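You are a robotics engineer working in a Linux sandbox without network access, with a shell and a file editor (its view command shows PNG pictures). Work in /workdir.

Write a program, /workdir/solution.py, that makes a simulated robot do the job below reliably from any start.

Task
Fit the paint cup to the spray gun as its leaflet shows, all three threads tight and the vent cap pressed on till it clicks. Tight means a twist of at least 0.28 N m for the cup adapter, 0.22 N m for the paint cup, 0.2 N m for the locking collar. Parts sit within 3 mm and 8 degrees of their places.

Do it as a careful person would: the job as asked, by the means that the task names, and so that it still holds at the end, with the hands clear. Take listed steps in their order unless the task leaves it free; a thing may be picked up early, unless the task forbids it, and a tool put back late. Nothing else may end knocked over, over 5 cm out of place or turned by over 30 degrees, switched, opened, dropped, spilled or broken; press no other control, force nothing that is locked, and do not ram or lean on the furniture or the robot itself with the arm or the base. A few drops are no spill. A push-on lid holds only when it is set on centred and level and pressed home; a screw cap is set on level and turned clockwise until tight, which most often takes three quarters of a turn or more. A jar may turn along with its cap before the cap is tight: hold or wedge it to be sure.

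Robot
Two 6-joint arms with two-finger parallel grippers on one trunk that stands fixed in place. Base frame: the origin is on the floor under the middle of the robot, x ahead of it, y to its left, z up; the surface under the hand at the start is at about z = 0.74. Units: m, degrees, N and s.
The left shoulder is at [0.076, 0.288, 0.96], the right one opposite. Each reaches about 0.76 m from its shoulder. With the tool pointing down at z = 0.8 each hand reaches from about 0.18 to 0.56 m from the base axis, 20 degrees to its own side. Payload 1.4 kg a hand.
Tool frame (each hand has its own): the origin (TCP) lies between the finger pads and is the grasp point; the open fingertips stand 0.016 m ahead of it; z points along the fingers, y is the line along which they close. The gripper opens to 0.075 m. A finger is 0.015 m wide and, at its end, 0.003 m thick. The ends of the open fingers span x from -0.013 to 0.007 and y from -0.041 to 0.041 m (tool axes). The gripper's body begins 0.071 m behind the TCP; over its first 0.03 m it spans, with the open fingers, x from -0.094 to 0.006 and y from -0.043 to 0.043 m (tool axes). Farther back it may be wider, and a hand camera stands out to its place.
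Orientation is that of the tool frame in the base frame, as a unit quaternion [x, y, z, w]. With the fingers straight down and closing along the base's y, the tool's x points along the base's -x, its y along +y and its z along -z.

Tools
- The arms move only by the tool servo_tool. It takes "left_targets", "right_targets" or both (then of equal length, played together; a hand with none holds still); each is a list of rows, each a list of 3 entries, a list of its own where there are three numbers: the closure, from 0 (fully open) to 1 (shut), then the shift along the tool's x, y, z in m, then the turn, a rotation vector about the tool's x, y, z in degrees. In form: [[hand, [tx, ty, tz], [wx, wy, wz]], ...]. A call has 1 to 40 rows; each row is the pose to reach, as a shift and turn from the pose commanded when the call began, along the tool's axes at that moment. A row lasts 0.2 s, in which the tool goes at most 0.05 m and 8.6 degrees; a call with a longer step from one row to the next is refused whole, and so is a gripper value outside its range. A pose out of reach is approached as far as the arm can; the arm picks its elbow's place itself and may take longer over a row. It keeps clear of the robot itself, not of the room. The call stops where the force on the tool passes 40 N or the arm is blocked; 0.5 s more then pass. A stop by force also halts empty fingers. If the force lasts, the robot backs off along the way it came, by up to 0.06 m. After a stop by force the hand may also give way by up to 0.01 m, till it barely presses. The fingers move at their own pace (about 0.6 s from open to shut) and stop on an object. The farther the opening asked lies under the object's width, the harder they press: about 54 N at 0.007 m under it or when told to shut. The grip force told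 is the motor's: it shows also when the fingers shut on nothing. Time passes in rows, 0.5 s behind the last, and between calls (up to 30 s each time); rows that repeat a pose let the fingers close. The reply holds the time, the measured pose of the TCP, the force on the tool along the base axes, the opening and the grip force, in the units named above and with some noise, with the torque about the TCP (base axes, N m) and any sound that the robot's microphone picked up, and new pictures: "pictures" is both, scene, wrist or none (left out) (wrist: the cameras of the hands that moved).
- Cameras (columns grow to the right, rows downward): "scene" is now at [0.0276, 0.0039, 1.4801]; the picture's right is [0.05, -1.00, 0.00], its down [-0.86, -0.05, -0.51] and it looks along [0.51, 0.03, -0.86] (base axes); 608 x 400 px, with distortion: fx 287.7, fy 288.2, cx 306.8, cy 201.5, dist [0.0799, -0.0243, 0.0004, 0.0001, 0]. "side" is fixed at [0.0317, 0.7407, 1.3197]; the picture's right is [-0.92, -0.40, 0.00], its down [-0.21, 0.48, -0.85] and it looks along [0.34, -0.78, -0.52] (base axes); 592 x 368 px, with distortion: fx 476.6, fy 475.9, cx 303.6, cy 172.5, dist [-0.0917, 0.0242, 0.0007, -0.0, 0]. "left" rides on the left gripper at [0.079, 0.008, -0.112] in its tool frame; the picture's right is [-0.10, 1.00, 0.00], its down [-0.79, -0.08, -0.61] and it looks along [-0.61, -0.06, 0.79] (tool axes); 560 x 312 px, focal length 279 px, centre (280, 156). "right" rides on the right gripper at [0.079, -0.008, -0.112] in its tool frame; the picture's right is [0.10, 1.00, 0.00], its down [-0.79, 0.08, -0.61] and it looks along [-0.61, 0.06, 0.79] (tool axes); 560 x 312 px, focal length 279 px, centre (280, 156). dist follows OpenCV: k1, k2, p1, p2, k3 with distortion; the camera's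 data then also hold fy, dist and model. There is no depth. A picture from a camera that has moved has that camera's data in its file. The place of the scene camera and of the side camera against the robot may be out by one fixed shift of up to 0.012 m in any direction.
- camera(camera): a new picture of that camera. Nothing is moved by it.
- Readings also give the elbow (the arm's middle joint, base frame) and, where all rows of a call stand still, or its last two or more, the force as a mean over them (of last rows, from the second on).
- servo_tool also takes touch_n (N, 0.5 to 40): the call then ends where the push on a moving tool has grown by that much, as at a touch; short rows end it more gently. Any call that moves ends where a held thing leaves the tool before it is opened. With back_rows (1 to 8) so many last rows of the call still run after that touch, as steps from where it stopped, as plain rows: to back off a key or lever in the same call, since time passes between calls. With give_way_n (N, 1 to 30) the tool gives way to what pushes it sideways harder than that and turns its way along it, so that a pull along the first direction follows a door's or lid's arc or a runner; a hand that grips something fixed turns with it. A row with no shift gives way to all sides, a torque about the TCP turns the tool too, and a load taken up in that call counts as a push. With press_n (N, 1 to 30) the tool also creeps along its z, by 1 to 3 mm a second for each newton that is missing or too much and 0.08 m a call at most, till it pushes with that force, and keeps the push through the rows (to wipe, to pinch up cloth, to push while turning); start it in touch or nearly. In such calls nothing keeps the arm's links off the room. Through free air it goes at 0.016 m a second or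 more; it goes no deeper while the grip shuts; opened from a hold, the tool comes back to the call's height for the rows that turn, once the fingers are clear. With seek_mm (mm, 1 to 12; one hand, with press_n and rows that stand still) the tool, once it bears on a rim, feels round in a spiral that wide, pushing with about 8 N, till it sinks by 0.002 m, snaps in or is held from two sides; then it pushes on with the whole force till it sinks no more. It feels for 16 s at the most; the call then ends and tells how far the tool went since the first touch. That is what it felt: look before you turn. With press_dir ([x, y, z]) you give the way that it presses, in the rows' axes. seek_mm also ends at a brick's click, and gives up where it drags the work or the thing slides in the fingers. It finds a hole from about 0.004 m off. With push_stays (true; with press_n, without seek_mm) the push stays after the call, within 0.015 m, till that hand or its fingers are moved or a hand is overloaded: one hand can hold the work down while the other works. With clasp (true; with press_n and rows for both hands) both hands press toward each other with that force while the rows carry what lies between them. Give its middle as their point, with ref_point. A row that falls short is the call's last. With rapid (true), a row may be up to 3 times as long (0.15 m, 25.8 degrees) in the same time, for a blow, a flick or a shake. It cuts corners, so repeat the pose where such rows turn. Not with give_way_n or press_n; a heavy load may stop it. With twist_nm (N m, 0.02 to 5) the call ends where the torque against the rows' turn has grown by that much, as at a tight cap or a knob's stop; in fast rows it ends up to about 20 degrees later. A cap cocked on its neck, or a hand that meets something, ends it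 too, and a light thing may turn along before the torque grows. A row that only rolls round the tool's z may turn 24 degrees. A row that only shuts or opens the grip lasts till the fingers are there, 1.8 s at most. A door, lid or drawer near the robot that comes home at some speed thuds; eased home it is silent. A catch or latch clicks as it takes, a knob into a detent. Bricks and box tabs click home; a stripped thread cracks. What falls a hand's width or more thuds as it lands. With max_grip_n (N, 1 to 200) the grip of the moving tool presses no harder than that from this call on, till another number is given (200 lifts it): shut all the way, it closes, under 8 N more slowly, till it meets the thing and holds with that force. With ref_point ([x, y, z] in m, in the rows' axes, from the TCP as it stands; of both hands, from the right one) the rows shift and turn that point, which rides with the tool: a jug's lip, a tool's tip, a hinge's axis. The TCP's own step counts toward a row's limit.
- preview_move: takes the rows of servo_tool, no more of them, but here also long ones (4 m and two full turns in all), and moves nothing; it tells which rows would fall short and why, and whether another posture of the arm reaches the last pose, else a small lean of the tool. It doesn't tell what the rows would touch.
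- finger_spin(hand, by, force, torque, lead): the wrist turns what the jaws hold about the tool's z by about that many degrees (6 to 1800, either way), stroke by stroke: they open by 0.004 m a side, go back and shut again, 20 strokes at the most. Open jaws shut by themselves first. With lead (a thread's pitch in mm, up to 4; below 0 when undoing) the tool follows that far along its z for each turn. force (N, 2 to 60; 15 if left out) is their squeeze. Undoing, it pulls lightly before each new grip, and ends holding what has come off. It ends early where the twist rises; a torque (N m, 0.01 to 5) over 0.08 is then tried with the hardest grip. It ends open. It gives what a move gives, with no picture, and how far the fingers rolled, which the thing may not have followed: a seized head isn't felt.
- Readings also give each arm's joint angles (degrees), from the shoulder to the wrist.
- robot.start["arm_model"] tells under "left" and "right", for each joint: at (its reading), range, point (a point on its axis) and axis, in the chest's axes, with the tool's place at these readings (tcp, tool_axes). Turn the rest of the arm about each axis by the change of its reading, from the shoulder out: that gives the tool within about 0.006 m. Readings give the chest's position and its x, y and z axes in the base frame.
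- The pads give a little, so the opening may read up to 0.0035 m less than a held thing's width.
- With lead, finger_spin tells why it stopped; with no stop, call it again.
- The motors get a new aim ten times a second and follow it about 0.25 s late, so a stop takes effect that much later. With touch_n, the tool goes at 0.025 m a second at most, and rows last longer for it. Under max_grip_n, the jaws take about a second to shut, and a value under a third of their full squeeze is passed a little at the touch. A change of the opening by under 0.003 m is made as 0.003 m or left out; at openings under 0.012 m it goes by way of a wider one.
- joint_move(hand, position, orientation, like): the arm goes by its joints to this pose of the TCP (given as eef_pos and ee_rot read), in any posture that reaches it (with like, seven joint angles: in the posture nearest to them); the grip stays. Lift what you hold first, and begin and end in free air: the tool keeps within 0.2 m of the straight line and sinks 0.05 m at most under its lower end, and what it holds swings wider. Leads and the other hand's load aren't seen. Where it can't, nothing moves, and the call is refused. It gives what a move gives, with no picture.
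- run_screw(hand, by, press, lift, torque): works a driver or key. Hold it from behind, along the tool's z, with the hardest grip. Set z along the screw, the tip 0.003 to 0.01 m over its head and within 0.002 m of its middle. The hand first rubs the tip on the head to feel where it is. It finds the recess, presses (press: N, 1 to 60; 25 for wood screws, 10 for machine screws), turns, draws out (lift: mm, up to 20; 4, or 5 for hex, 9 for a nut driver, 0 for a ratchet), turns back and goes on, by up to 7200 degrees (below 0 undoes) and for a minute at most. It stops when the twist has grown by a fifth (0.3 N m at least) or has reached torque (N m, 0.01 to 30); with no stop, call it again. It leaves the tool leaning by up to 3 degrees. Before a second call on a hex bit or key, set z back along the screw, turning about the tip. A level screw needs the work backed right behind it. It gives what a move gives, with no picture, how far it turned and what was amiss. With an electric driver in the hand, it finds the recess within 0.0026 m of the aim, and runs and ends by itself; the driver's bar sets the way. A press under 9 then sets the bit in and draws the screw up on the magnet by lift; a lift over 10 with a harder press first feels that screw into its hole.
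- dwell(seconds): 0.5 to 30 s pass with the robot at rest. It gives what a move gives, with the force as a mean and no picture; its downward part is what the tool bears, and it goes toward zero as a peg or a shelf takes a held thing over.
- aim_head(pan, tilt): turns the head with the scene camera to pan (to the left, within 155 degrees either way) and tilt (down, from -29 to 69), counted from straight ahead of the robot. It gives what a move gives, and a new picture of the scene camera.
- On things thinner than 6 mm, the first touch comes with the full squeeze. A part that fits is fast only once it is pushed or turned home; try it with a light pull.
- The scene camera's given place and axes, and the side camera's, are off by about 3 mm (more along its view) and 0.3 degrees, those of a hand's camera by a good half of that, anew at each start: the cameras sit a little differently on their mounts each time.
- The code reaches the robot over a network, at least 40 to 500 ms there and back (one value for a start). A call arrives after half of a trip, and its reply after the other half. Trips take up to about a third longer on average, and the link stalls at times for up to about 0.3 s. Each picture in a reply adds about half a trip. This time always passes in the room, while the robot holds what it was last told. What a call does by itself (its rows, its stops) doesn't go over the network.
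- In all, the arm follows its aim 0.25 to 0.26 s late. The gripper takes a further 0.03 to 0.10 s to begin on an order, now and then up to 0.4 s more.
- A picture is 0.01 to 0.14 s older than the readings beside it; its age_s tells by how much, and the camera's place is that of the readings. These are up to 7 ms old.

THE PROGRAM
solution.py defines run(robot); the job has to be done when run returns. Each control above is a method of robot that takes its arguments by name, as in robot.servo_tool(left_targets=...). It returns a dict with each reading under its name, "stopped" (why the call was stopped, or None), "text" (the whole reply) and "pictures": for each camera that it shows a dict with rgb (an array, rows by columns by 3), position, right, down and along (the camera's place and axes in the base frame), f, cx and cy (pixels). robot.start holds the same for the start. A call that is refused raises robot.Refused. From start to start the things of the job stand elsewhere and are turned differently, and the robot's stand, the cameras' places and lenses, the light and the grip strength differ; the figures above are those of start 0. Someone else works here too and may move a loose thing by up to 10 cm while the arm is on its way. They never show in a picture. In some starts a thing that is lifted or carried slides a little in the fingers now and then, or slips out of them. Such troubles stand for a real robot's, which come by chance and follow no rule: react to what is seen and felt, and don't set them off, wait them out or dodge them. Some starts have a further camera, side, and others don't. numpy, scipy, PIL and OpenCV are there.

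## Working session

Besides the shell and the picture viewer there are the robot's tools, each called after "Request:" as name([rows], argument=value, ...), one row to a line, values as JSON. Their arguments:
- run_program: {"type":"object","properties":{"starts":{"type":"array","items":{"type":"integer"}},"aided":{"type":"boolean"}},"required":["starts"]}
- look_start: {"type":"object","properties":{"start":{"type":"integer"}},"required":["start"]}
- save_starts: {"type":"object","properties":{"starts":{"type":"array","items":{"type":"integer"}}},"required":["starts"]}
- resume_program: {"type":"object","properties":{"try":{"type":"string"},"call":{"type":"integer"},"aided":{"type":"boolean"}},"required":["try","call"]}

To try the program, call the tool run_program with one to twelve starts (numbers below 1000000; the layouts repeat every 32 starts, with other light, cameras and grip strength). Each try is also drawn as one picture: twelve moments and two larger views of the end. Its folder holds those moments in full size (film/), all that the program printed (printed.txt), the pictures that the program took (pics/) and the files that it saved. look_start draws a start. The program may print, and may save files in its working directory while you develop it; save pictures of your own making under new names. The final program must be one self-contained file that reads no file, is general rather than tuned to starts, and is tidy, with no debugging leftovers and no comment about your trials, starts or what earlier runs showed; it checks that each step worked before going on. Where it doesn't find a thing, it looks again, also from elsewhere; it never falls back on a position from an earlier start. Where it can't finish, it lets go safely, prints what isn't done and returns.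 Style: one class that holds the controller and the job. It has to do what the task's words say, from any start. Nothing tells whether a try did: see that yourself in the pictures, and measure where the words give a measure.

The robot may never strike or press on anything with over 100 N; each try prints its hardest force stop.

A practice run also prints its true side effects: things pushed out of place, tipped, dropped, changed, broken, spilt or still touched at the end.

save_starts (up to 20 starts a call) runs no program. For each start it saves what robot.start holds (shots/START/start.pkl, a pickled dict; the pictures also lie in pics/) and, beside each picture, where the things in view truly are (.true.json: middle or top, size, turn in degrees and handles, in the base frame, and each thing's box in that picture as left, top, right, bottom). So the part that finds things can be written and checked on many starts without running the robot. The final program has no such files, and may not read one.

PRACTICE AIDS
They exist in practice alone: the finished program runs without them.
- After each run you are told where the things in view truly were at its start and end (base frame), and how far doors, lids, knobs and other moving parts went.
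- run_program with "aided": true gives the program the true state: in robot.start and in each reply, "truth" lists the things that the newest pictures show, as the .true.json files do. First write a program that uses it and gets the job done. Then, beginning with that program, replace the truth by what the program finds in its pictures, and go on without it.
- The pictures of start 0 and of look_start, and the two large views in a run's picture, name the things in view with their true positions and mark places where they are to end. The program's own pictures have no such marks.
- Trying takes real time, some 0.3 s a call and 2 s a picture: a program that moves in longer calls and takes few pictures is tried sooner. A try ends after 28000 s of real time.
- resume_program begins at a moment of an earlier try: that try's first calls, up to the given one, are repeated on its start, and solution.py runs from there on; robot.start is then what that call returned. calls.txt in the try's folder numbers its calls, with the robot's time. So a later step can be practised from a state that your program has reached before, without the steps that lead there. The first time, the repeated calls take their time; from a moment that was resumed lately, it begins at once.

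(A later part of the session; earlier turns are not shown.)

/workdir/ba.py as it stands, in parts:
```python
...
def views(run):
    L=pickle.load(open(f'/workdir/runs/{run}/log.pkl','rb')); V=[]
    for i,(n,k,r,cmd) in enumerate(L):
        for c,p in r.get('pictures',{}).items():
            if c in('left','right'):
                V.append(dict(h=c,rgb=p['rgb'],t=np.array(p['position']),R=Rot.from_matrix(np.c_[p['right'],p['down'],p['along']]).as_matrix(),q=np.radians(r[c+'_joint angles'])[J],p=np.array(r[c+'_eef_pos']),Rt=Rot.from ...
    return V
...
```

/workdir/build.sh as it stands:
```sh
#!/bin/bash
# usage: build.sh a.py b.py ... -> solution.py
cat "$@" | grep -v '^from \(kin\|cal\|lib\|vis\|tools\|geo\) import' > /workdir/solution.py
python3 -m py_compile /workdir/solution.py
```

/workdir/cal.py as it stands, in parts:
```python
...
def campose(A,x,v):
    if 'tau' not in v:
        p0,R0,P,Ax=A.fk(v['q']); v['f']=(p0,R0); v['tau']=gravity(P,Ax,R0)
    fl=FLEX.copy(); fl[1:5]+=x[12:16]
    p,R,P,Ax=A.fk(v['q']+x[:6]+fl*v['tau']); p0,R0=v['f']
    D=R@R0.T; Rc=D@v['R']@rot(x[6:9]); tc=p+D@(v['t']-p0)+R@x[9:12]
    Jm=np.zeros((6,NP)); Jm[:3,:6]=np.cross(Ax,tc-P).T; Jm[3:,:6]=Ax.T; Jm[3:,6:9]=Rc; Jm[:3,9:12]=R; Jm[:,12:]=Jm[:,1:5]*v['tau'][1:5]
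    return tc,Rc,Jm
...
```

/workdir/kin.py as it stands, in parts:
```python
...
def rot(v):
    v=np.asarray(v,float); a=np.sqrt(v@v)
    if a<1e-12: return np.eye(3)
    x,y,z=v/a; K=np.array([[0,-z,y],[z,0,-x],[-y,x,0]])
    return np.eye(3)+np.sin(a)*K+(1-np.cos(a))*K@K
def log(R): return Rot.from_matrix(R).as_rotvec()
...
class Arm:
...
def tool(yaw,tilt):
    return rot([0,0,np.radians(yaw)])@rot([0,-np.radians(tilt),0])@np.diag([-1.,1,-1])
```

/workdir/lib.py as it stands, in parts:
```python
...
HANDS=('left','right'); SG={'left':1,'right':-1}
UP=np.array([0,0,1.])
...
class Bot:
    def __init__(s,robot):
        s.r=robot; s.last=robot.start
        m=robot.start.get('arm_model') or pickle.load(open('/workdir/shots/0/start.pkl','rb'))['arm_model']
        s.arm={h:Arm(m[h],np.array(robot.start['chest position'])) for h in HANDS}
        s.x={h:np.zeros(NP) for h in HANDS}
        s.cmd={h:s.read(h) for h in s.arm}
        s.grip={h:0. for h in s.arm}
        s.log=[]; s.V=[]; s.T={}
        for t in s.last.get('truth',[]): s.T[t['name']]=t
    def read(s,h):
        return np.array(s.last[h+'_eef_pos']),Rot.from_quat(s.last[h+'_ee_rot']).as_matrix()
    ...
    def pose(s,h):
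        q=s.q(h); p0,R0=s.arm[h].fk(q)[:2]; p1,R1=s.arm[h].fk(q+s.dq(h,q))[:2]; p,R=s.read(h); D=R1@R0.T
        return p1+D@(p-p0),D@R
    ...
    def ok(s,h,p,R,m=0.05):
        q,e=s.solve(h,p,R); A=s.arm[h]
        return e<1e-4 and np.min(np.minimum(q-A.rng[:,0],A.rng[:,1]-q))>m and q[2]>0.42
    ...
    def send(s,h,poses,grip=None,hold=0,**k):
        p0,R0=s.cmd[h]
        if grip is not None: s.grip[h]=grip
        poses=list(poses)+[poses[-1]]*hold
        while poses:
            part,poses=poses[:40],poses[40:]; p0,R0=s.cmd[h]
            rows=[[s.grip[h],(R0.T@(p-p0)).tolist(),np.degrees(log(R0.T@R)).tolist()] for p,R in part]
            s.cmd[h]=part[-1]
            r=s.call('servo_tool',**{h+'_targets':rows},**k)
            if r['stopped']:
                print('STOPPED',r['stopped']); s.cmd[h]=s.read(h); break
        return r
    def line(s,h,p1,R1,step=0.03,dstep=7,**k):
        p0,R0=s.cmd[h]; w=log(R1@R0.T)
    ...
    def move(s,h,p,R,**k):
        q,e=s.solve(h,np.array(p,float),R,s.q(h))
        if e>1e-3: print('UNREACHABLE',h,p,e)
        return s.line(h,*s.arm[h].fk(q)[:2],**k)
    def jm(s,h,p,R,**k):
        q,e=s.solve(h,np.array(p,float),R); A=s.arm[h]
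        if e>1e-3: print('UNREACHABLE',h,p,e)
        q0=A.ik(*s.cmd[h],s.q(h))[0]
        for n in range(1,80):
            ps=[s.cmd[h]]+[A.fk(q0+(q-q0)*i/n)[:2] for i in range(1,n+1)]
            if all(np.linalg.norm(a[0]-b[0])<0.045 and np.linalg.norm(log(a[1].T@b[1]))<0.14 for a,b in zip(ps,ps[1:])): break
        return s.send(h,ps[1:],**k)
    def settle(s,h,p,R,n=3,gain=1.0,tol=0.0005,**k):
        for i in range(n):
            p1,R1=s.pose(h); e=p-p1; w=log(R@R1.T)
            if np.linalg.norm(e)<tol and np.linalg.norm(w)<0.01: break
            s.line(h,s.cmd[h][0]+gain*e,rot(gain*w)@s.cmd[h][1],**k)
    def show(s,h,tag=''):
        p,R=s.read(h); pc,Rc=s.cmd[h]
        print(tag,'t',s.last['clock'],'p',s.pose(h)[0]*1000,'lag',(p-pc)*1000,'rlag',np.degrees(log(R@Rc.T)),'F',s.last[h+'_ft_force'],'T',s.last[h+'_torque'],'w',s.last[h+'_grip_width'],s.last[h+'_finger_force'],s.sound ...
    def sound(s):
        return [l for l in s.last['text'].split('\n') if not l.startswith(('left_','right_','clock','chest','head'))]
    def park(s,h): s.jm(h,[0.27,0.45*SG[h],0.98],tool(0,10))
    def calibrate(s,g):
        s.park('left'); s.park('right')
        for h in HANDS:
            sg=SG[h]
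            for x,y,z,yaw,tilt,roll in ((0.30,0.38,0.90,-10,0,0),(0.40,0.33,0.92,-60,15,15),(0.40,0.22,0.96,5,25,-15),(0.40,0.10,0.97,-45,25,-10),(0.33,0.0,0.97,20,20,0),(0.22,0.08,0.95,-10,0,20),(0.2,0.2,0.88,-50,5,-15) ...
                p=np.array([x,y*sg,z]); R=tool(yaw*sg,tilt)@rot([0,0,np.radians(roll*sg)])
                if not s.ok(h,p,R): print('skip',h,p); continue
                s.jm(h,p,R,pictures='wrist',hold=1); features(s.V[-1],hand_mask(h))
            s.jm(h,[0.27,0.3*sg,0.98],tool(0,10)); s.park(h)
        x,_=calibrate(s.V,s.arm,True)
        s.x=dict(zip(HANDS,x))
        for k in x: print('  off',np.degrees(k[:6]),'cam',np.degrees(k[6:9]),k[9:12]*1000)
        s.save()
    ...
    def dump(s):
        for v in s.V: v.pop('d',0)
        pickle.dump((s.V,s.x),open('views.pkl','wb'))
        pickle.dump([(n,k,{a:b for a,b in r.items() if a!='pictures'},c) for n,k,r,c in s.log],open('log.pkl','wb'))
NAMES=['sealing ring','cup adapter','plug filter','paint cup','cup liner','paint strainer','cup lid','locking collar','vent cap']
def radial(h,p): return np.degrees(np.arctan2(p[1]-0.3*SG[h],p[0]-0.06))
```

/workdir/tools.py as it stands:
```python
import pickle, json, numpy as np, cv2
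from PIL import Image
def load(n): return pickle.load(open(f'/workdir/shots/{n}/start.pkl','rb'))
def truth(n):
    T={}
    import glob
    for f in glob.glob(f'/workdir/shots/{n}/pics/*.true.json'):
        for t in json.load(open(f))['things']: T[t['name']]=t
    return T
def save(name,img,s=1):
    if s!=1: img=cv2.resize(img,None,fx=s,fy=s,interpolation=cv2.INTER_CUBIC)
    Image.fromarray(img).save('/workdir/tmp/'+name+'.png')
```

```bash
cd /workdir; sed -e "s/\[\"\(left\|right\) joints allow.*//" runs/007_start31/printed.txt | grep -v '^s[23]' | cut -c1-220
```

```text
matches 4417 inl 1773 cross 934
  off [-0.  -0.2  0.4  0.9 -0.1 -5.2] cam [-0.   0.1  0.1] [-0.3 -1.  -1.9]
  off [-1.1  0.1 -0.3  2.1 -2.3 -3.4] cam [-0.1 -0.1 -0.1] [ 2.6  0.1 -1.5]
STOPPED stopped in row 3 (right hand): the force on the tool passed its limit at 42 N (the readings are from after the stop); the commanded pose is now the measured one
sealing ring t 59.1 p [396.5 -57.1 865.4] lag [0. 0. 0.] rlag [0. 0. 0.] F [0.2, 0.5, 0.8] T [0.01, 0.04, 0.04] w 0.0751 0.1 
STOPPED stopped in row 4 (right hand): the force on the tool passed its limit at 45 N (the readings are from after the stop); the commanded pose is now the measured one
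s1 t 60.6 p [396.8 -57.4 864.3] lag [0. 0. 0.] rlag [0. 0. 0.] F [0.1, -0.8, 3.6] T [0.12, 0.03, 0.04] w 0.0749 0.0 
STOPPED stopped in row 4 (right hand): the force on the tool passed its limit at 46 N (the readings are from after the stop); the commanded pose is now the measured one
STOPPED stopped in row 4 (right hand): the force on the tool passed its limit at 49 N (the readings are from after the stop); the commanded pose is now the measured one
grip t 69.8 p [394.7 -56.  857.7] lag [ 6.1  6.3 -5.3] rlag [ 0.3 -1.9 -0.4] F [0.1, -0.5, 0.9] T [0.0, 0.03, 0.0] w 0.0 34.7 
{'name': 'sealing ring', 'centre': [0.404, -0.059, 0.753], 'size': [0.022, 0.021, 0.008], 'yaw': 110.0, 'tilt': 0, 'foot_top_z': [0.749, 0.757]} [414.7 -56.2 811.5]
cup adapter t 117.4 p [337.5 -51.4 794.8] lag [-4.1 16.8 27. ] rlag [3.2 0.3 4.7] F [-16.5, -13.2, 24.7] T [2.71, -2.06, 0.67] w 0.0743 0.1 
STOPPED stopped in row 2 (right hand): the force on the tool passed its limit at 43 N (the readings are from after the stop); the commanded pose is now the measured one
s1 t 118.5 p [333.  -50.9 793.1] lag [0. 0. 0.] rlag [0. 0. 0.] F [0.8, 1.2, 0.4] T [-0.03, 0.03, 0.03] w 0.0745 0.1 
grip t 126.6 p [335.8 -38.8 779.6] lag [-4.4 42.1 29.2] rlag [ 7.  -1.4  7.7] F [-13.9, 0.5, 14.9] T [0.37, -1.88, 0.68] w 0.0 5.2 
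{'name': 'cup adapter', 'centre': [0.33, -0.055, 0.762], 'size': [0.027, 0.027, 0.026], 'yaw': -114.0, 'tilt': 0, 'foot_top_z': [0.749, 0.775]} [340.7 -69.2 813.2]
plug filter t 171.9 p [301.8 453.2 792.6] lag [21.5 53.1 27.5] rlag [-19.4 -18.8  28. ] F [-0.2, 0.5, 0.1] T [0.02, 0.01, 0.01] w 0.0751 0.1 
s1 t 173.7 p [312.7 397.7 786.5] lag [54.7 44.4 43.5] rlag [-19.6 -18.9  28.4] F [0.2, 0.7, -0.5] T [-0.01, -0.02, 0.02] w 0.0751 0.1 
grip t 181.9 p [293.5 389.4 764.9] lag [81.8 10.4 36.6] rlag [-19.1 -20.9  27.3] F [-0.3, 0.1, 5.9] T [-0.02, 0.06, 0.03] w 0.0002 1.3 
{'name': 'plug filter', 'centre': [0.28, 0.403, 0.761], 'size': [0.012, 0.012, 0.024], 'yaw': -18.0, 'tilt': 0, 'foot_top_z': [0.749, 0.773]} [292.9 390.  765.2]
STOPPED stopped in row 14 (right hand): the arm was blocked (forearm on something outside); the commanded pose is now the measured one
paint cup t 230.0 p [498.2  60.9 831.8] lag [  4.1 -17.2  29.3] rlag [-0.2 -4.2  0.6] F [-0.3, -0.4, 2.0] T [0.01, -0.02, 0.01] w 0.0751 0.0 
s1 t 231.1 p [494.   77.1 801.2] lag [  4.1 -17.9  26.9] rlag [-0.3 -4.   0.4] F [-3.0, 1.5, -0.4] T [-0.01, -0.06, 0.03] w 0.0751 0.1 
grip t 235.8 p [493.7  78.  801.1] lag [  4.3 -17.2  24.3] rlag [-0.3 -3.7  0.3] F [0.9, -0.3, 0.4] T [-0.01, 0.0, 0.0] w 0.0502 11.3 
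{'name': 'paint cup', 'centre': [0.494, 0.064, 0.85], 'size': [0.052, 0.052, 0.062], 'yaw': 130.0, 'tilt': 3, 'foot_top_z': [0.817, 0.883]} [492.6  63.1 871.7]
STOPPED stopped in row 14 (right hand): the arm was blocked (forearm on something outside); the commanded pose is now the measured one
cup liner t 282.6 p [434.9 224.9 814.7] lag [ 4.9 -8.2 29.2] rlag [ 0.5 -4.4  1.1] F [0.5, 0.1, 0.9] T [0.04, 0.0, -0.04] w 0.0751 0.1 
s1 t 283.6 p [430.  232.6 785.4] lag [ 4.9 -8.5 28.1] rlag [ 0.5 -4.2  0.9] F [0.5, -0.4, 0.0] T [0.03, -0.02, 0.03] w 0.0751 0.0 
grip t 288.6 p [430.9 232.9 785.6] lag [ 5.8 -9.  26.9] rlag [ 0.4 -4.2  0.7] F [0.3, -0.6, -0.4] T [0.01, 0.02, -0.01] w 0.0493 7.9 
{'name': 'cup liner', 'centre': [0.427, 0.224, 0.843], 'size': [0.052, 0.051, 0.045], 'yaw': 72.0, 'tilt': 3, 'foot_top_z': [0.819, 0.868]} [428.8 226.  857.9]
STOPPED stopped in row 3 (right hand): the force on the tool passed its limit at 42 N (the readings are from after the stop); the commanded pose is now the measured one
paint strainer t 334.2 p [372.8 -19.5 785.5] lag [0. 0. 0.] rlag [0. 0. 0.] F [0.7, -0.5, 1.7] T [0.25, -0.09, -0.04] w 0.0751 0.1 
s1 t 335.9 p [299.9  -7.5 769.1] lag [19.3 11.6  0.6] rlag [ 2.9 -4.4 -0.5] F [2.5, 0.3, 3.4] T [0.11, 0.03, 0.04] w 0.0749 0.1 
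grip t 343.6 p [273.  -18.8 767.3] lag [13.4 14.1 -1.5] rlag [ 2.8 -2.9 -0.6] F [0.4, 0.0, 2.2] T [-0.01, 0.02, 0.03] w 0.0 0.5 
{'name': 'paint strainer', 'centre': [0.24, -0.02, 0.754], 'size': [0.052, 0.051, 0.017], 'yaw': -40.0, 'tilt': 22, 'foot_top_z': [0.735, 0.774]} [285.6 -12.9 808.7]
STOPPED stopped in row 3 (right hand): the force on the tool passed its limit at 40 N (the readings are from after the stop); the commanded pose is now the measured one
cup lid t 390.4 p [ 351.8 -249.6  766.1] lag [0. 0. 0.] rlag [0. 0. 0.] F [0.7, 0.5, 2.1] T [-0.08, 0.02, 0.01] w 0.0751 0.0 
s1 t 391.2 p [ 344.2 -254.3  768.2] lag [-0.8  1.5 -2.2] rlag [0.2 0.3 0.2] F [0.6, 0.1, 0.1] T [0.0, 0.02, 0.03] w 0.0751 0.0 
grip t 396.1 p [ 343.5 -257.2  770.7] lag [-1.9  0.5 -1. ] rlag [-0.2  0.4  0.1] F [-0.8, 0.8, -0.2] T [0.0, -0.02, -0.02] w 0.0495 7.2 
{'name': 'cup lid', 'centre': [0.344, -0.256, 0.809], 'size': [0.052, 0.052, 0.029], 'yaw': -147.0, 'tilt': 1, 'foot_top_z': [0.795, 0.824]} [ 342.8 -256.   816.9]
locking collar t 444.2 p [347.9 189.5 804.2] lag [55.4 36.9 29. ] rlag [-13.1 -14.2  10.1] F [-0.7, 1.1, 0.2] T [-0.01, -0.01, -0.02] w 0.0745 0.1 
s1 t 445.6 p [310.3 142.1 778.2] lag [70.2 23.5 26.5] rlag [-13.2 -14.3  10.3] F [-0.3, -0.3, -0.3] T [-0.01, 0.04, 0.0] w 0.0745 0.0 
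grip t 450.0 p [291.  154.3 777.3] lag [65.4 20.1 17.8] rlag [-12.8 -14.   10.1] F [-0.4, -0.4, 0.5] T [0.0, 0.0, 0.02] w 0.0578 14.6 
{'name': 'locking collar', 'centre': [0.339, 0.195, 0.839], 'size': [0.058, 0.057, 0.037], 'yaw': 3.0, 'tilt': 18, 'foot_top_z': [0.809, 0.87]} [333.6 199.9 848.7]
vent cap t 499.8 p [485.5 -14.  771.4] lag [-0.6  2.1  3.5] rlag [ 0.2 -0.2  0.5] F [-0.3, 0.7, 1.1] T [0.02, 0.04, 0.01] w 0.0751 0.1 
s1 t 500.6 p [486.1 -15.9 767.8] lag [-0.4  2.2  3.3] rlag [ 0.4 -0.3  0.4] F [-2.6, -2.2, 1.9] T [0.06, -0.06, 0.02] w 0.0751 0.0 
grip t 505.8 p [485.9 -16.9 765.7] lag [-0.6  1.2  1.1] rlag [ 0.2 -0.1  0.1] F [-0.8, -1.4, -0.4] T [-0.04, -0.01, -0.04] w 0.0175 12.4 
{'name': 'vent cap', 'centre': [0.485, -0.02, 0.801], 'size': [0.02, 0.02, 0.014], 'yaw': 159.0, 'tilt': 1, 'foot_top_z': [0.794, 0.808]} [485.  -17.9 810.8]
```

```bash
cd /workdir; python3 -c "
import pickle,numpy as np
L=pickle.load(open('runs/007_start31/log.pkl','rb'))
seen=set()
import re
for i,(n,k,r,c) in enumerate(L):
    ex=[l for l in r['text'].split('\n') if not l.startswith(('left_','right_','clock','chest','head','left joints allow','right joints allow','hardest press','stops so far'))]
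    if ex: print(i,r['clock'],ex, r['left_joint angles'] if 'left_targets' in k else r['right_joint angles'], r['right_elbow'])
print(L[-1][2].keys())
" | cut -c1-600 | head -40
```

```text
27 59.1 ['stopped in row 3 (right hand): the force on the tool passed its limit at 42 N (the readings are from after the stop); the commanded pose is now the measured one'] [34.7, 29.4, 0.0, 92.9, 39.0, 89.0, 11.8] [0.1829, -0.2151, 1.1901]
28 60.6 ['stopped in row 4 (right hand): the force on the tool passed its limit at 45 N (the readings are from after the stop); the commanded pose is now the measured one'] [34.8, 29.5, 0.0, 92.9, 38.8, 89.3, 11.7] [0.1831, -0.214, 1.1901]
29 62.2 ['stopped in row 4 (right hand): the force on the tool passed its limit at 46 N (the readings are from after the stop); the commanded pose is now the measured one'] [34.6, 29.5, 0.0, 92.9, 40.1, 88.7, 11.3] [0.1831, -0.2149, 1.19]
30 63.7 ['stopped in row 4 (right hand): the force on the tool passed its limit at 49 N (the readings are from after the stop); the commanded pose is now the measured one'] [34.4, 29.5, 0.0, 93.0, 41.1, 88.0, 11.1] [0.184, -0.215, 1.19]
35 77.1 ['left hand out of reach, approached as far as the arm can: row 13 (row 13: the arm would meet the other arm; short by 0.045 m and 6.0 degrees)'] [38.7, -11.7, 0.0, 106.6, 38.4, 90.5, 0.0] [0.1369, -0.217, 1.207]
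36 78.1 ['left hand out of reach, approached as far as the arm can: row 2 (row 2: the arm would meet the other arm; short by 0.014 m and 0.0 degrees)'] [38.7, -8.8, 0.0, 107.4, 32.4, 89.9, -0.1] [0.139, -0.219, 1.2069]
41 84.2 ['left hand out of reach, approached as far as the arm can: row 3 (row 3: the arm would meet the other arm; short by 0.008 m and 4.0 degrees)'] [31.1, -11.1, 0.0, 105.9, 34.6, 75.8, -8.5] [0.1379, -0.217, 1.2069]
42 85.0 ['left hand out of reach, approached as far as the arm can: row 1 (row 1: the arm would meet the other arm; short by 0.016 m and 0.0 degrees)'] [31.7, -9.6, 0.0, 106.0, 33.3, 76.2, -8.3] [0.1379, -0.217, 1.2069]
61 118.5 ['stopped in row 2 (right hand): the force on the tool passed its limit at 43 N (the readings are from after the stop); the commanded pose is now the measured one'] [41.7, 28.5, 0.0, 113.0, 20.3, 90.4, 11.3] [0.1689, -0.203, 1.192]
88 164.8 ["left hand out of reach, approached as far as the arm can: row 3 (row 3: the arm would meet the robot's body; short by 0.008 m and 4.0 degrees)"] [-49.7, 9.4, 0.0, 140.3, 9.1, 58.2, -14.0] [0.0539, -0.2961, 1.2229]
89 165.6 ["left hand out of reach, approached as far as the arm can: row 1 (row 1: the arm would meet the robot's body; short by 0.029 m and 3.0 degrees)"] [-49.7, 9.3, 0.0, 140.4, 9.1, 58.2, -14.0] [0.0539, -0.2961, 1.2229]
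90 166.4 ["left hand out of reach, approached as far as the arm can: row 1 (row 1: the arm would meet the robot's body; short by 0.006 m and 6.0 degrees)"] [-49.7, 9.3, 0.0, 140.4, 9.1, 58.2, -14.0] [0.0539, -0.2961, 1.2229]
96 175.6 ["left hand out of reach, approached as far as the arm can: row 1 (row 1: the arm would meet the robot's body; short by 0.016 m and 0.0 degrees)"] [-20.6, 13.8, 0.0, 145.4, 3.5, 88.2, 2.2] [0.0539, -0.2961, 1.2229]
98 182.8 ["left hand out of reach, approached as far as the arm can: row 1 (row 1: the arm would meet the robot's body; short by 0.016 m and 5.0 degrees)"] [-21.5, 13.4, 0.0, 145.8, 2.5, 88.7, 2.0] [0.0531, -0.296, 1.2231]
101 190.4 ['right hand out of reach, approached as far as the arm can: row 12 (row 12: the arm would meet the other arm; short by 0.004 m and 1.0 degrees)'] [40.9, -12.4, 0.0, 108.1, 36.1, 95.2, 0.3] [0.0318, -0.3239, 1.218]
102 191.2 ['right hand out of reach, approached as far as the arm can: row 1 (row 1: the arm would meet the other arm; short by 0.024 m and 0.0 degrees)'] [40.9, -12.4, 0.0, 108.1, 36.1, 95.1, 0.2] [0.0318, -0.3239, 1.218]
107 197.8 ['right hand out of reach, approached as far as the arm can: row 4 (row 4: the arm would meet the other arm; short by 0.003 m and 2.0 degrees)'] [35.2, -6.2, 0.0, 90.1, 51.8, 83.7, -8.4] [0.0529, -0.305, 1.2219]
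108 198.6 ['right hand out of reach, approached as far as the arm can: row 1 (row 1: the arm would meet the other arm; short by 0.023 m and 0.0 degrees)'] [35.3, -5.9, 0.0, 90.1, 51.8, 83.8, -8.4] [0.0541, -0.304, 1.2231]
113 207.3 ['the right forearm leant on something, up to 44 N', 'stopped in row 14 (right hand): the arm was blocked (forearm on something outside); the commanded pose is now the measured one'] [-40.6, -6.6, 0.0, 118.2, 49.0, 70.0, -35.0] [0.052, -0.2932, 1.222]
114 210.1 ['the right forearm leant on something, up to 5 N'] [-23.4, -22.3, 0.0, 142.0, 29.3, 86.1, 0.9] [0.052, -0.2932, 1.222]
115 211.7 ["left hand out of reach, approached as far as the arm can: row 5 (row 5: the arm would meet the robot's body; short by 0.011 m and 1.0 degrees)", 'the right forearm leant on something, up to 5 N'] [-21.9, 7.5, 0.0, 148.9, 3.9, 87.8, 1.7] [0.052, -0.2932, 1.222]
116 212.6 ["left hand out of reach, approached as far as the arm can: row 1 (row 1: the arm would meet the robot's body; short by 0.008 m and 0.0 degrees)", 'the right forearm leant on something, up to 5 N'] [-22.0, 7.6, 0.0, 148.9, 3.9, 87.7, 1.7] [0.052, -0.2932, 1.222]
117 214.2 ['the right forearm leant on something, up to 5 N'] [-22.0, 7.6, 0.0, 148.9, 3.8, 87.7, 1.7] [0.052, -0.2932, 1.222]
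118 215.2 ['the right forearm leant on something, up to 5 N'] [-22.1, -3.4, 0.0, 144.8, 19.1, 87.7, 1.5] [0.052, -0.2932, 1.222]
119 216.8 ['the right forearm leant on something, up to 6 N'] [-24.5, -31.3, 0.0, 133.0, 43.9, 85.6, 0.3] [0.052, -0.2932, 1.222]
120 218.2 ['the right forearm leant on something, up to 5 N'] [-32.9, -9.6, 0.0, 110.1, 66.6, 82.7, -26.8] [0.052, -0.2932, 1.222]
121 221.5 ['the right forearm leant on something, up to 6 N'] [30.6, 27.5, 0.0, 72.0, 46.1, 97.3, 14.8] [0.052, -0.2932, 1.222]
122 222.9 ['the right forearm leant on something, up to 6 N'] [29.7, 46.0, 0.0, 62.3, 51.7, 94.9, 15.1] [0.052, -0.2932, 1.222]
123 224.6 ['the right forearm leant on something, up to 5 N'] [29.2, 47.2, 0.0, 65.3, 47.6, 87.8, -9.1] [0.052, -0.2932, 1.222]
124 227.1 ['the right forearm leant on something, up to 6 N'] [29.4, 48.2, 0.0, 63.8, 50.4, 100.2, 39.3] [0.052, -0.2932, 1.222]
125 228.8 ['the right forearm leant on something, up to 5 N'] [29.4, 48.0, 0.0, 65.3, 47.4, 94.9, 15.1] [0.052, -0.2932, 1.222]
126 230.0 ['the right forearm leant on something, up to 5 N'] [29.3, 48.7, 0.0, 68.1, 42.9, 94.9, 15.1] [0.052, -0.2932, 1.222]
127 231.1 ['the right forearm leant on something, up to 5 N'] [27.2, 52.0, 0.0, 68.8, 42.6, 92.1, 13.0] [0.052, -0.2932, 1.222]
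128 231.9 ['the right forearm leant on something, up to 5 N'] [27.0, 51.9, 0.0, 68.7, 42.9, 92.1, 12.9] [0.052, -0.2932, 1.222]
129 232.7 ['the right forearm leant on something, up to 5 N'] [27.1, 51.9, 0.0, 69.2, 42.4, 92.2, 12.9] [0.052, -0.2932, 1.222]
130 235.8 ['the right forearm leant on something, up to 5 N'] [27.1, 51.9, 0.0, 69.1, 42.5, 92.2, 13.0] [0.052, -0.2932, 1.222]
131 237.1 ['the right forearm leant on something, up to 5 N'] [29.3, 46.6, 0.0, 62.4, 51.8, 94.2, 14.7] [0.052, -0.2932, 1.222]
132 238.5 ['the right forearm leant on something, up to 6 N'] [30.7, 28.4, 0.0, 71.9, 45.9, 97.3, 15.1] [0.052, -0.2932, 1.222]
133 240.2 ['the right forearm leant on something, up to 6 N'] [49.0, 22.6, 0.0, 62.4, 77.5, 98.7, 27.7] [0.052, -0.2932, 1.222]
134 243.5 ['right hand out of reach, approached as far as the arm can: row 13 (row 13: the arm would meet the other arm; short by 0.023 m and 2.0 degrees)', 'the right forearm leant on something, up to 5 N'] [38.7, -12.5, 0.0, 109.4, 35.8, 95.0, -0.4] [0.0309, -0.3229, 1.2179]
```

```bash
cd /workdir; python3 -c "
from tools import *
V,x=pickle.load(open('runs/007_start31/views.pkl','rb'))
ims=[]
for name in ['paint cup','cup liner','cup lid','locking collar','vent cap']:
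    W=[v for v in V if v['tag']==name]
    print(name,len(W))
    W=[W[2],W[6]]+W[7:11]; W+= [W[0]]*(6-len(W))
    ims.append(np.hstack([v['rgb'][::-1,::-1][40:,120:440] for v in W]))
save('m',np.vstack(ims))
"
```

```text
paint cup 11
cup liner 11
cup lid 11
locking collar 11
vent cap 10
```

View /workdir/tmp/m.png

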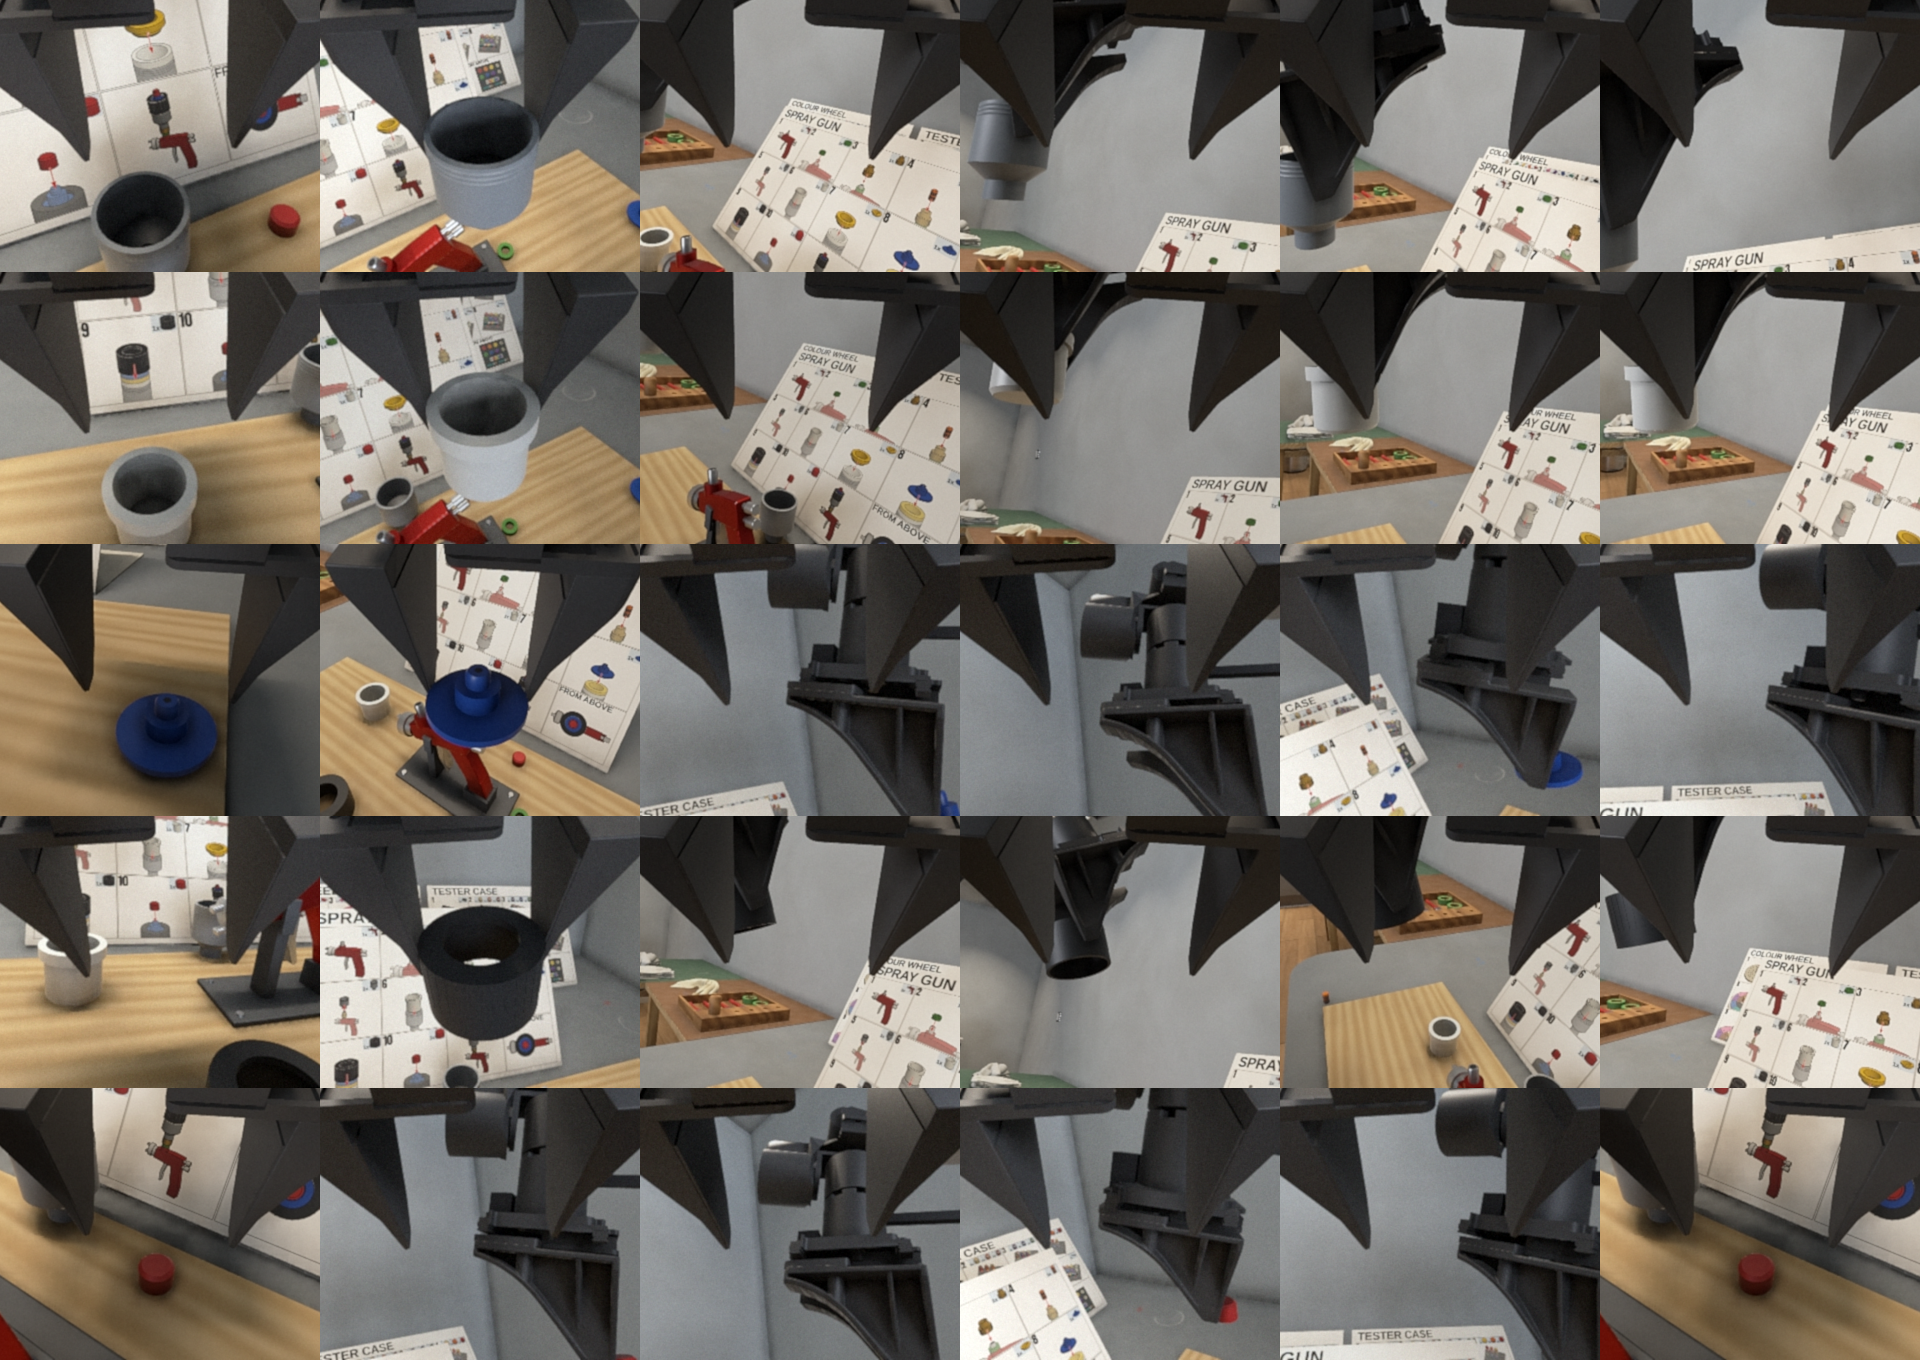

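```bash
cd /workdir; cat > dev.py <<'E'
from tools import *
from lib import *
ARMS={h:Arm(load(0)['arm_model'][h],np.array([0,0,0.96])) for h in HANDS}
def loadv(run,recal=False):
    V,x=pickle.load(open(f'/workdir/runs/{run}/views.pkl','rb'))
    for v in V: v['tc'],v['Rc']=campose(ARMS[v['h']],x[v['h']],v)[:2]
    return V,x
def proj(v,X):
    c=(np.asarray(X)-v['tc'])@v['Rc']; return F*c[...,:2]/c[...,2:]+C
def ortho(v,o,ax,ay,xr,yr,res=0.00025,grid=0.01):
    xs=np.arange(xr[0],xr[1],res); ys=np.arange(yr[1],yr[0],-res)
    X=o+xs[None,:,None]*np.asarray(ax)+ys[:,None,None]*np.asarray(ay); uv=proj(v,X).astype(np.float32)
    im=cv2.remap(v['rgb'],uv[...,0],uv[...,1],cv2.INTER_CUBIC)
    im=(255*(im/255.)**0.6).astype(np.uint8)
    if grid:
      for g in np.arange(np.ceil(xr[0]/grid),xr[1]/grid):
        k=int(round((g*grid-xr[0])/res)); im[::3,k:k+1]=(0,255,0) if g else (255,0,0); cv2.putText(im,'%d'%round(g*grid*1000),(k+1,10),0,0.35,(255,255,0))
      for g in np.arange(np.ceil(yr[0]/grid),yr[1]/grid):
        k=int(round((yr[1]-g*grid)/res)); im[k:k+1,::3]=(0,255,0) if g else (255,0,0); cv2.putText(im,'%d'%round(g*grid*1000),(1,k-1),0,0.35,(255,255,0))
    return im
E
python3 -c "
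from dev import *
V,x=loadv('007_start31')
W=[v for v in V if v['h']=='left' and v['tag'] in('cup lid','vent cap','sealing ring','cup adapter','paint strainer')]
ims=[]
for v in W:
    p,R=v['poses']['right']; print(v['tag'],v['w'],(v['tc']-p)@R*1000)
for v in [W[i] for i in (0,2,14,18)]:
    p,R=v['poses']['right']; ims.append(ortho(v,p-R[:,1]*0*v['w']['right']/2,R[:,0],-R[:,2],(-0.13,0.12),(-0.03,0.27),0.0005,0.02))
save('m',np.hstack(ims))
"
```

```text
sealing ring {'left': 0.0749, 'right': 0.0} [-20.4 213.2 -52.3]
sealing ring {'left': 0.0751, 'right': 0.0} [-32.9 227.4  30.2]
sealing ring {'left': 0.0751, 'right': 0.0} [-59.8 218.8 -47. ]
sealing ring {'left': 0.0751, 'right': 0.0} [ 30.2 189.8   0.4]
cup adapter {'left': 0.0751, 'right': 0.0} [-12.1 215.4  31.7]
cup adapter {'left': 0.0751, 'right': 0.0} [-27.8 202.6  97.1]
cup adapter {'left': 0.0751, 'right': 0.0} [-59.2 216.4 -36. ]
cup adapter {'left': 0.0751, 'right': 0.0} [ 31.3 185.9  14. ]
paint strainer {'left': 0.0745, 'right': 0.0} [ -9.8 220.4 -63.2]
paint strainer {'left': 0.0745, 'right': 0.0} [-18.8 241.6   2.6]
paint strainer {'left': 0.0745, 'right': 0.0} [ -52.7  230.  -107.3]
paint strainer {'left': 0.0745, 'right': 0.0} [ 36.9 204.1 -59.5]
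cup lid {'left': 0.0745, 'right': 0.0495} [ -2.8 231.8 -37.3]
cup lid {'left': 0.0745, 'right': 0.0495} [-21.  224.   32.8]
cup lid {'left': 0.0745, 'right': 0.0495} [ -46.6  227.2 -105.3]
cup lid {'left': 0.0745, 'right': 0.0495} [ 39.7 201.9 -52.6]
vent cap {'left': 0.0745, 'right': 0.0175} [ -1.5 232.  -41.5]
vent cap {'left': 0.0745, 'right': 0.0175} [-18.3 224.2  27.9]
vent cap {'left': 0.0745, 'right': 0.0175} [ -44.4  226.4 -110.8]
vent cap {'left': 0.0745, 'right': 0.0175} [ 42.1 201.9 -55.4]
```

View /workdir/tmp/m.png

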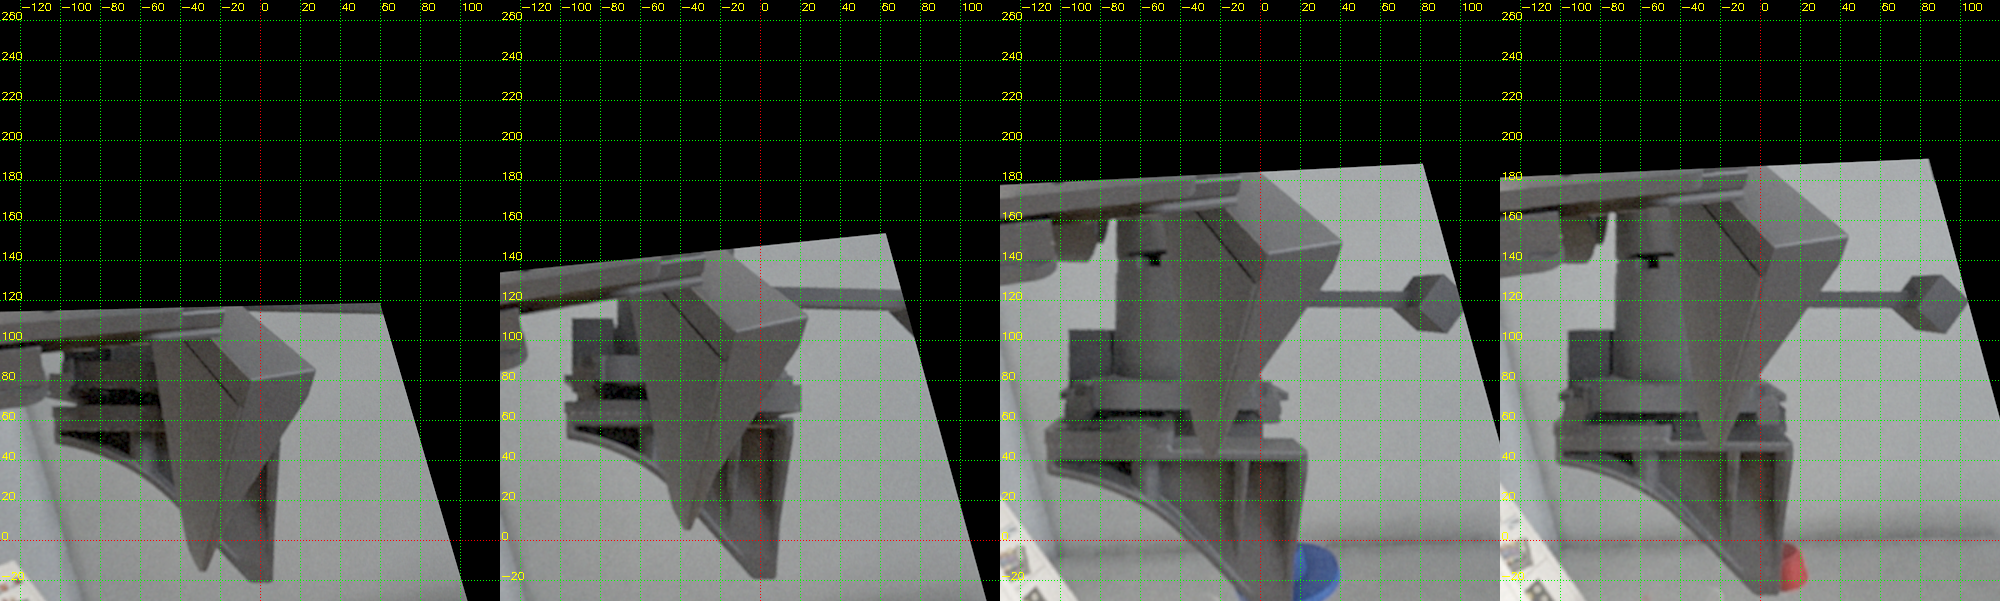

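```bash
cd /workdir; python3 - <<'E'
s=open('lib.py').read()
s=s.replace("""print('STOPPED',r['stopped']); s.cmd[h]=s.read(h); break""","""print('STOPPED',r['stopped']); s.cmd[h]=s.read(h); break
            if 'short by' in r['text']:
                print('SHORT',s.sound()); s.cmd[h]=s.read(h); break""")
s=s.replace("'clock','chest','head'))]","'clock','chest','head','left joints allow','right joints allow','hardest press','stops so far'))]")
s=s.replace("s.jm(h,[0.27,0.45*SG[h],0.98],tool(0,10))","s.jm(h,[0.30,0.36*SG[h],0.98],tool(0,10))")
s=s.replace("s.jm(h,[0.27,0.3*sg,0.98],tool(0,10)); s.park(h)","s.park(h)")
open('lib.py','w').write(s)
E
python3 -c "
from dev import *
for n in range(32):
    T=truth(n); g=np.array(T['spray gun']['centre']); ok=[]
    for k in NAMES:
        t=T[k]; c=np.array(t['centre']); h='left' if c[1]>0 else 'right'; r=np.hypot(c[0]-.06,c[1]-.3*SG[h])
        d=min(np.linalg.norm((c-T[o]['centre'])[:2]) for o in NAMES if o!=k)
        if t['tilt']==0 and 0.27<r<0.47 and abs(c[1]-g[1])>0.14 and d>0.07 and t['foot_top_z'][0]>0.745 and c[1]>-0.33: ok.append(NAMES.index(k))
    print(n,ok)
" | tr '\n' ';'
cat > ex3.py <<'E'
from lib import *
def run(robot):
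    b=Bot(robot)
    g=np.array(b.T['spray gun']['centre'])
    b.calibrate(g)
    def views(h,P,dist,L):
        o='right' if h=='left' else 'left'; sg=SG[h]
        for yw,tl in L:
            Ro=tool(yw*sg,tl); cam=np.array([0.079,0,-0.112]); look=rot([0,0.27,0])@np.array([-0.61,0,0.79])
            po=P-Ro@(cam+dist*look)
            if not b.ok(o,po,Ro): print('no',po,yw,tl); continue
            b.jm(o,po,Ro,pictures='wrist',hold=1)
        b.park(o)
    try:
      todo=[]
      for k in NAMES:
        t=b.T[k]; c=np.array(t['centre']); h='left' if c[1]>0 else 'right'; r=np.hypot(c[0]-.06,c[1]-.3*SG[h])
        d=min(np.linalg.norm((c-b.T[o]['centre'])[:2]) for o in NAMES if o!=k)
        if t['tilt']==0 and 0.27<r<0.47 and abs(c[1]-g[1])>0.14 and d>0.07 and t['foot_top_z'][0]>0.745 and c[1]>-0.33: todo.append(k)
      for name in todo[:4]:
        b.tag=name
        t=b.T[name]; c=np.array(t['centre']); h='left' if c[1]>0 else 'right'; sg=SG[h]
        top=t['foot_top_z'][1]
        p=np.array([c[0],c[1],max(0.749+0.021,top+0.008)])
        yaw=radial(h,c)*0.7; R=tool(yaw,10); p=p-R[:,2]*0*0.005-np.r_[R[:2,2],0]*0.012
        b.jm(h,[*p[:2],0.93],tool(yaw,20),grip=0)
        b.move(h,p+0.05*UP,R)
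        for dy,tl in ((-25,15),(25,15),(0,0)):
            if b.ok(h,p+0.012*UP,tool(yaw+dy,tl)): b.move(h,p+0.012*UP,tool(yaw+dy,tl),pictures='wrist',hold=1)
        b.move(h,p+0.012*UP,R)
        b.move(h,p,R,step=0.01); b.show(h,name); b.settle(h,p,R,1); b.show(h,'s1')
        b.send(h,[b.cmd[h]],grip=1,max_grip_n=12,hold=3,pictures='wrist'); b.show(h,'grip')
        b.move(h,p+0.05*UP,R); print(b.T[name],b.pose(h)[0]*1000)
        b.move(h,[*p[:2],0.93],tool(yaw,20))
        P=np.array([0.36,0.08*sg,1.02]); RP=tool(20*sg,15)
        b.jm(h,P,RP,pictures='wrist')
        views(h,P-0.02*UP,0.17,((75,66),(60,85),(70,40)))
        b.jm(h,P+[0.04,0,0.05],tool(-40*sg,70),pictures='wrist')
        views(h,P+[0.055,-0.015*sg,0.045],0.2,((60,85),))
        b.jm(h,[*p[:2],0.93],tool(yaw,20)); b.move(h,p+0.03*UP,R); b.move(h,p,R,step=0.01); b.send(h,[b.cmd[h]],grip=0,hold=2); b.move(h,p+0.05*UP,R);b.move(h,[*p[:2],0.93],tool(yaw,20))
        b.park(h)
      b.tag='hand'
      for gr,yw in ((0,0),(1,0),(0,-80),(0,80)):
        P=np.array([0.34,0.12,0.98]); b.jm('left',P,tool(yw,5),grip=gr,hold=2)
        views('left',P+[0,0,0.06],0.3,((80,68),))
      b.park('left')
    finally: b.dump()
E
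./build.sh kin.py cal.py lib.py ex3.py
```

```text
0 [2, 4, 7];1 [1, 2];2 [2, 5, 6, 8];3 [2, 3, 8];4 [4, 5, 8];5 [1, 8];6 [4, 8];7 [2, 4, 5];8 [1];9 [1, 4];10 [1, 2, 6];11 [0, 3, 8];12 [2, 3, 5, 6];13 [1, 2, 3];14 [];15 [1, 4, 7];16 [0];17 [6];18 [3];19 [3, 7];20 [0, 2, 8];21 [2, 4, 6];22 [1, 3];23 [4, 5, 6];24 [6];25 [1, 8];26 [2, 6];27 [1, 2, 7, 8];28 [6, 8];29 [1, 5];30 [1, 3, 6, 8];31 [4, 6];
```

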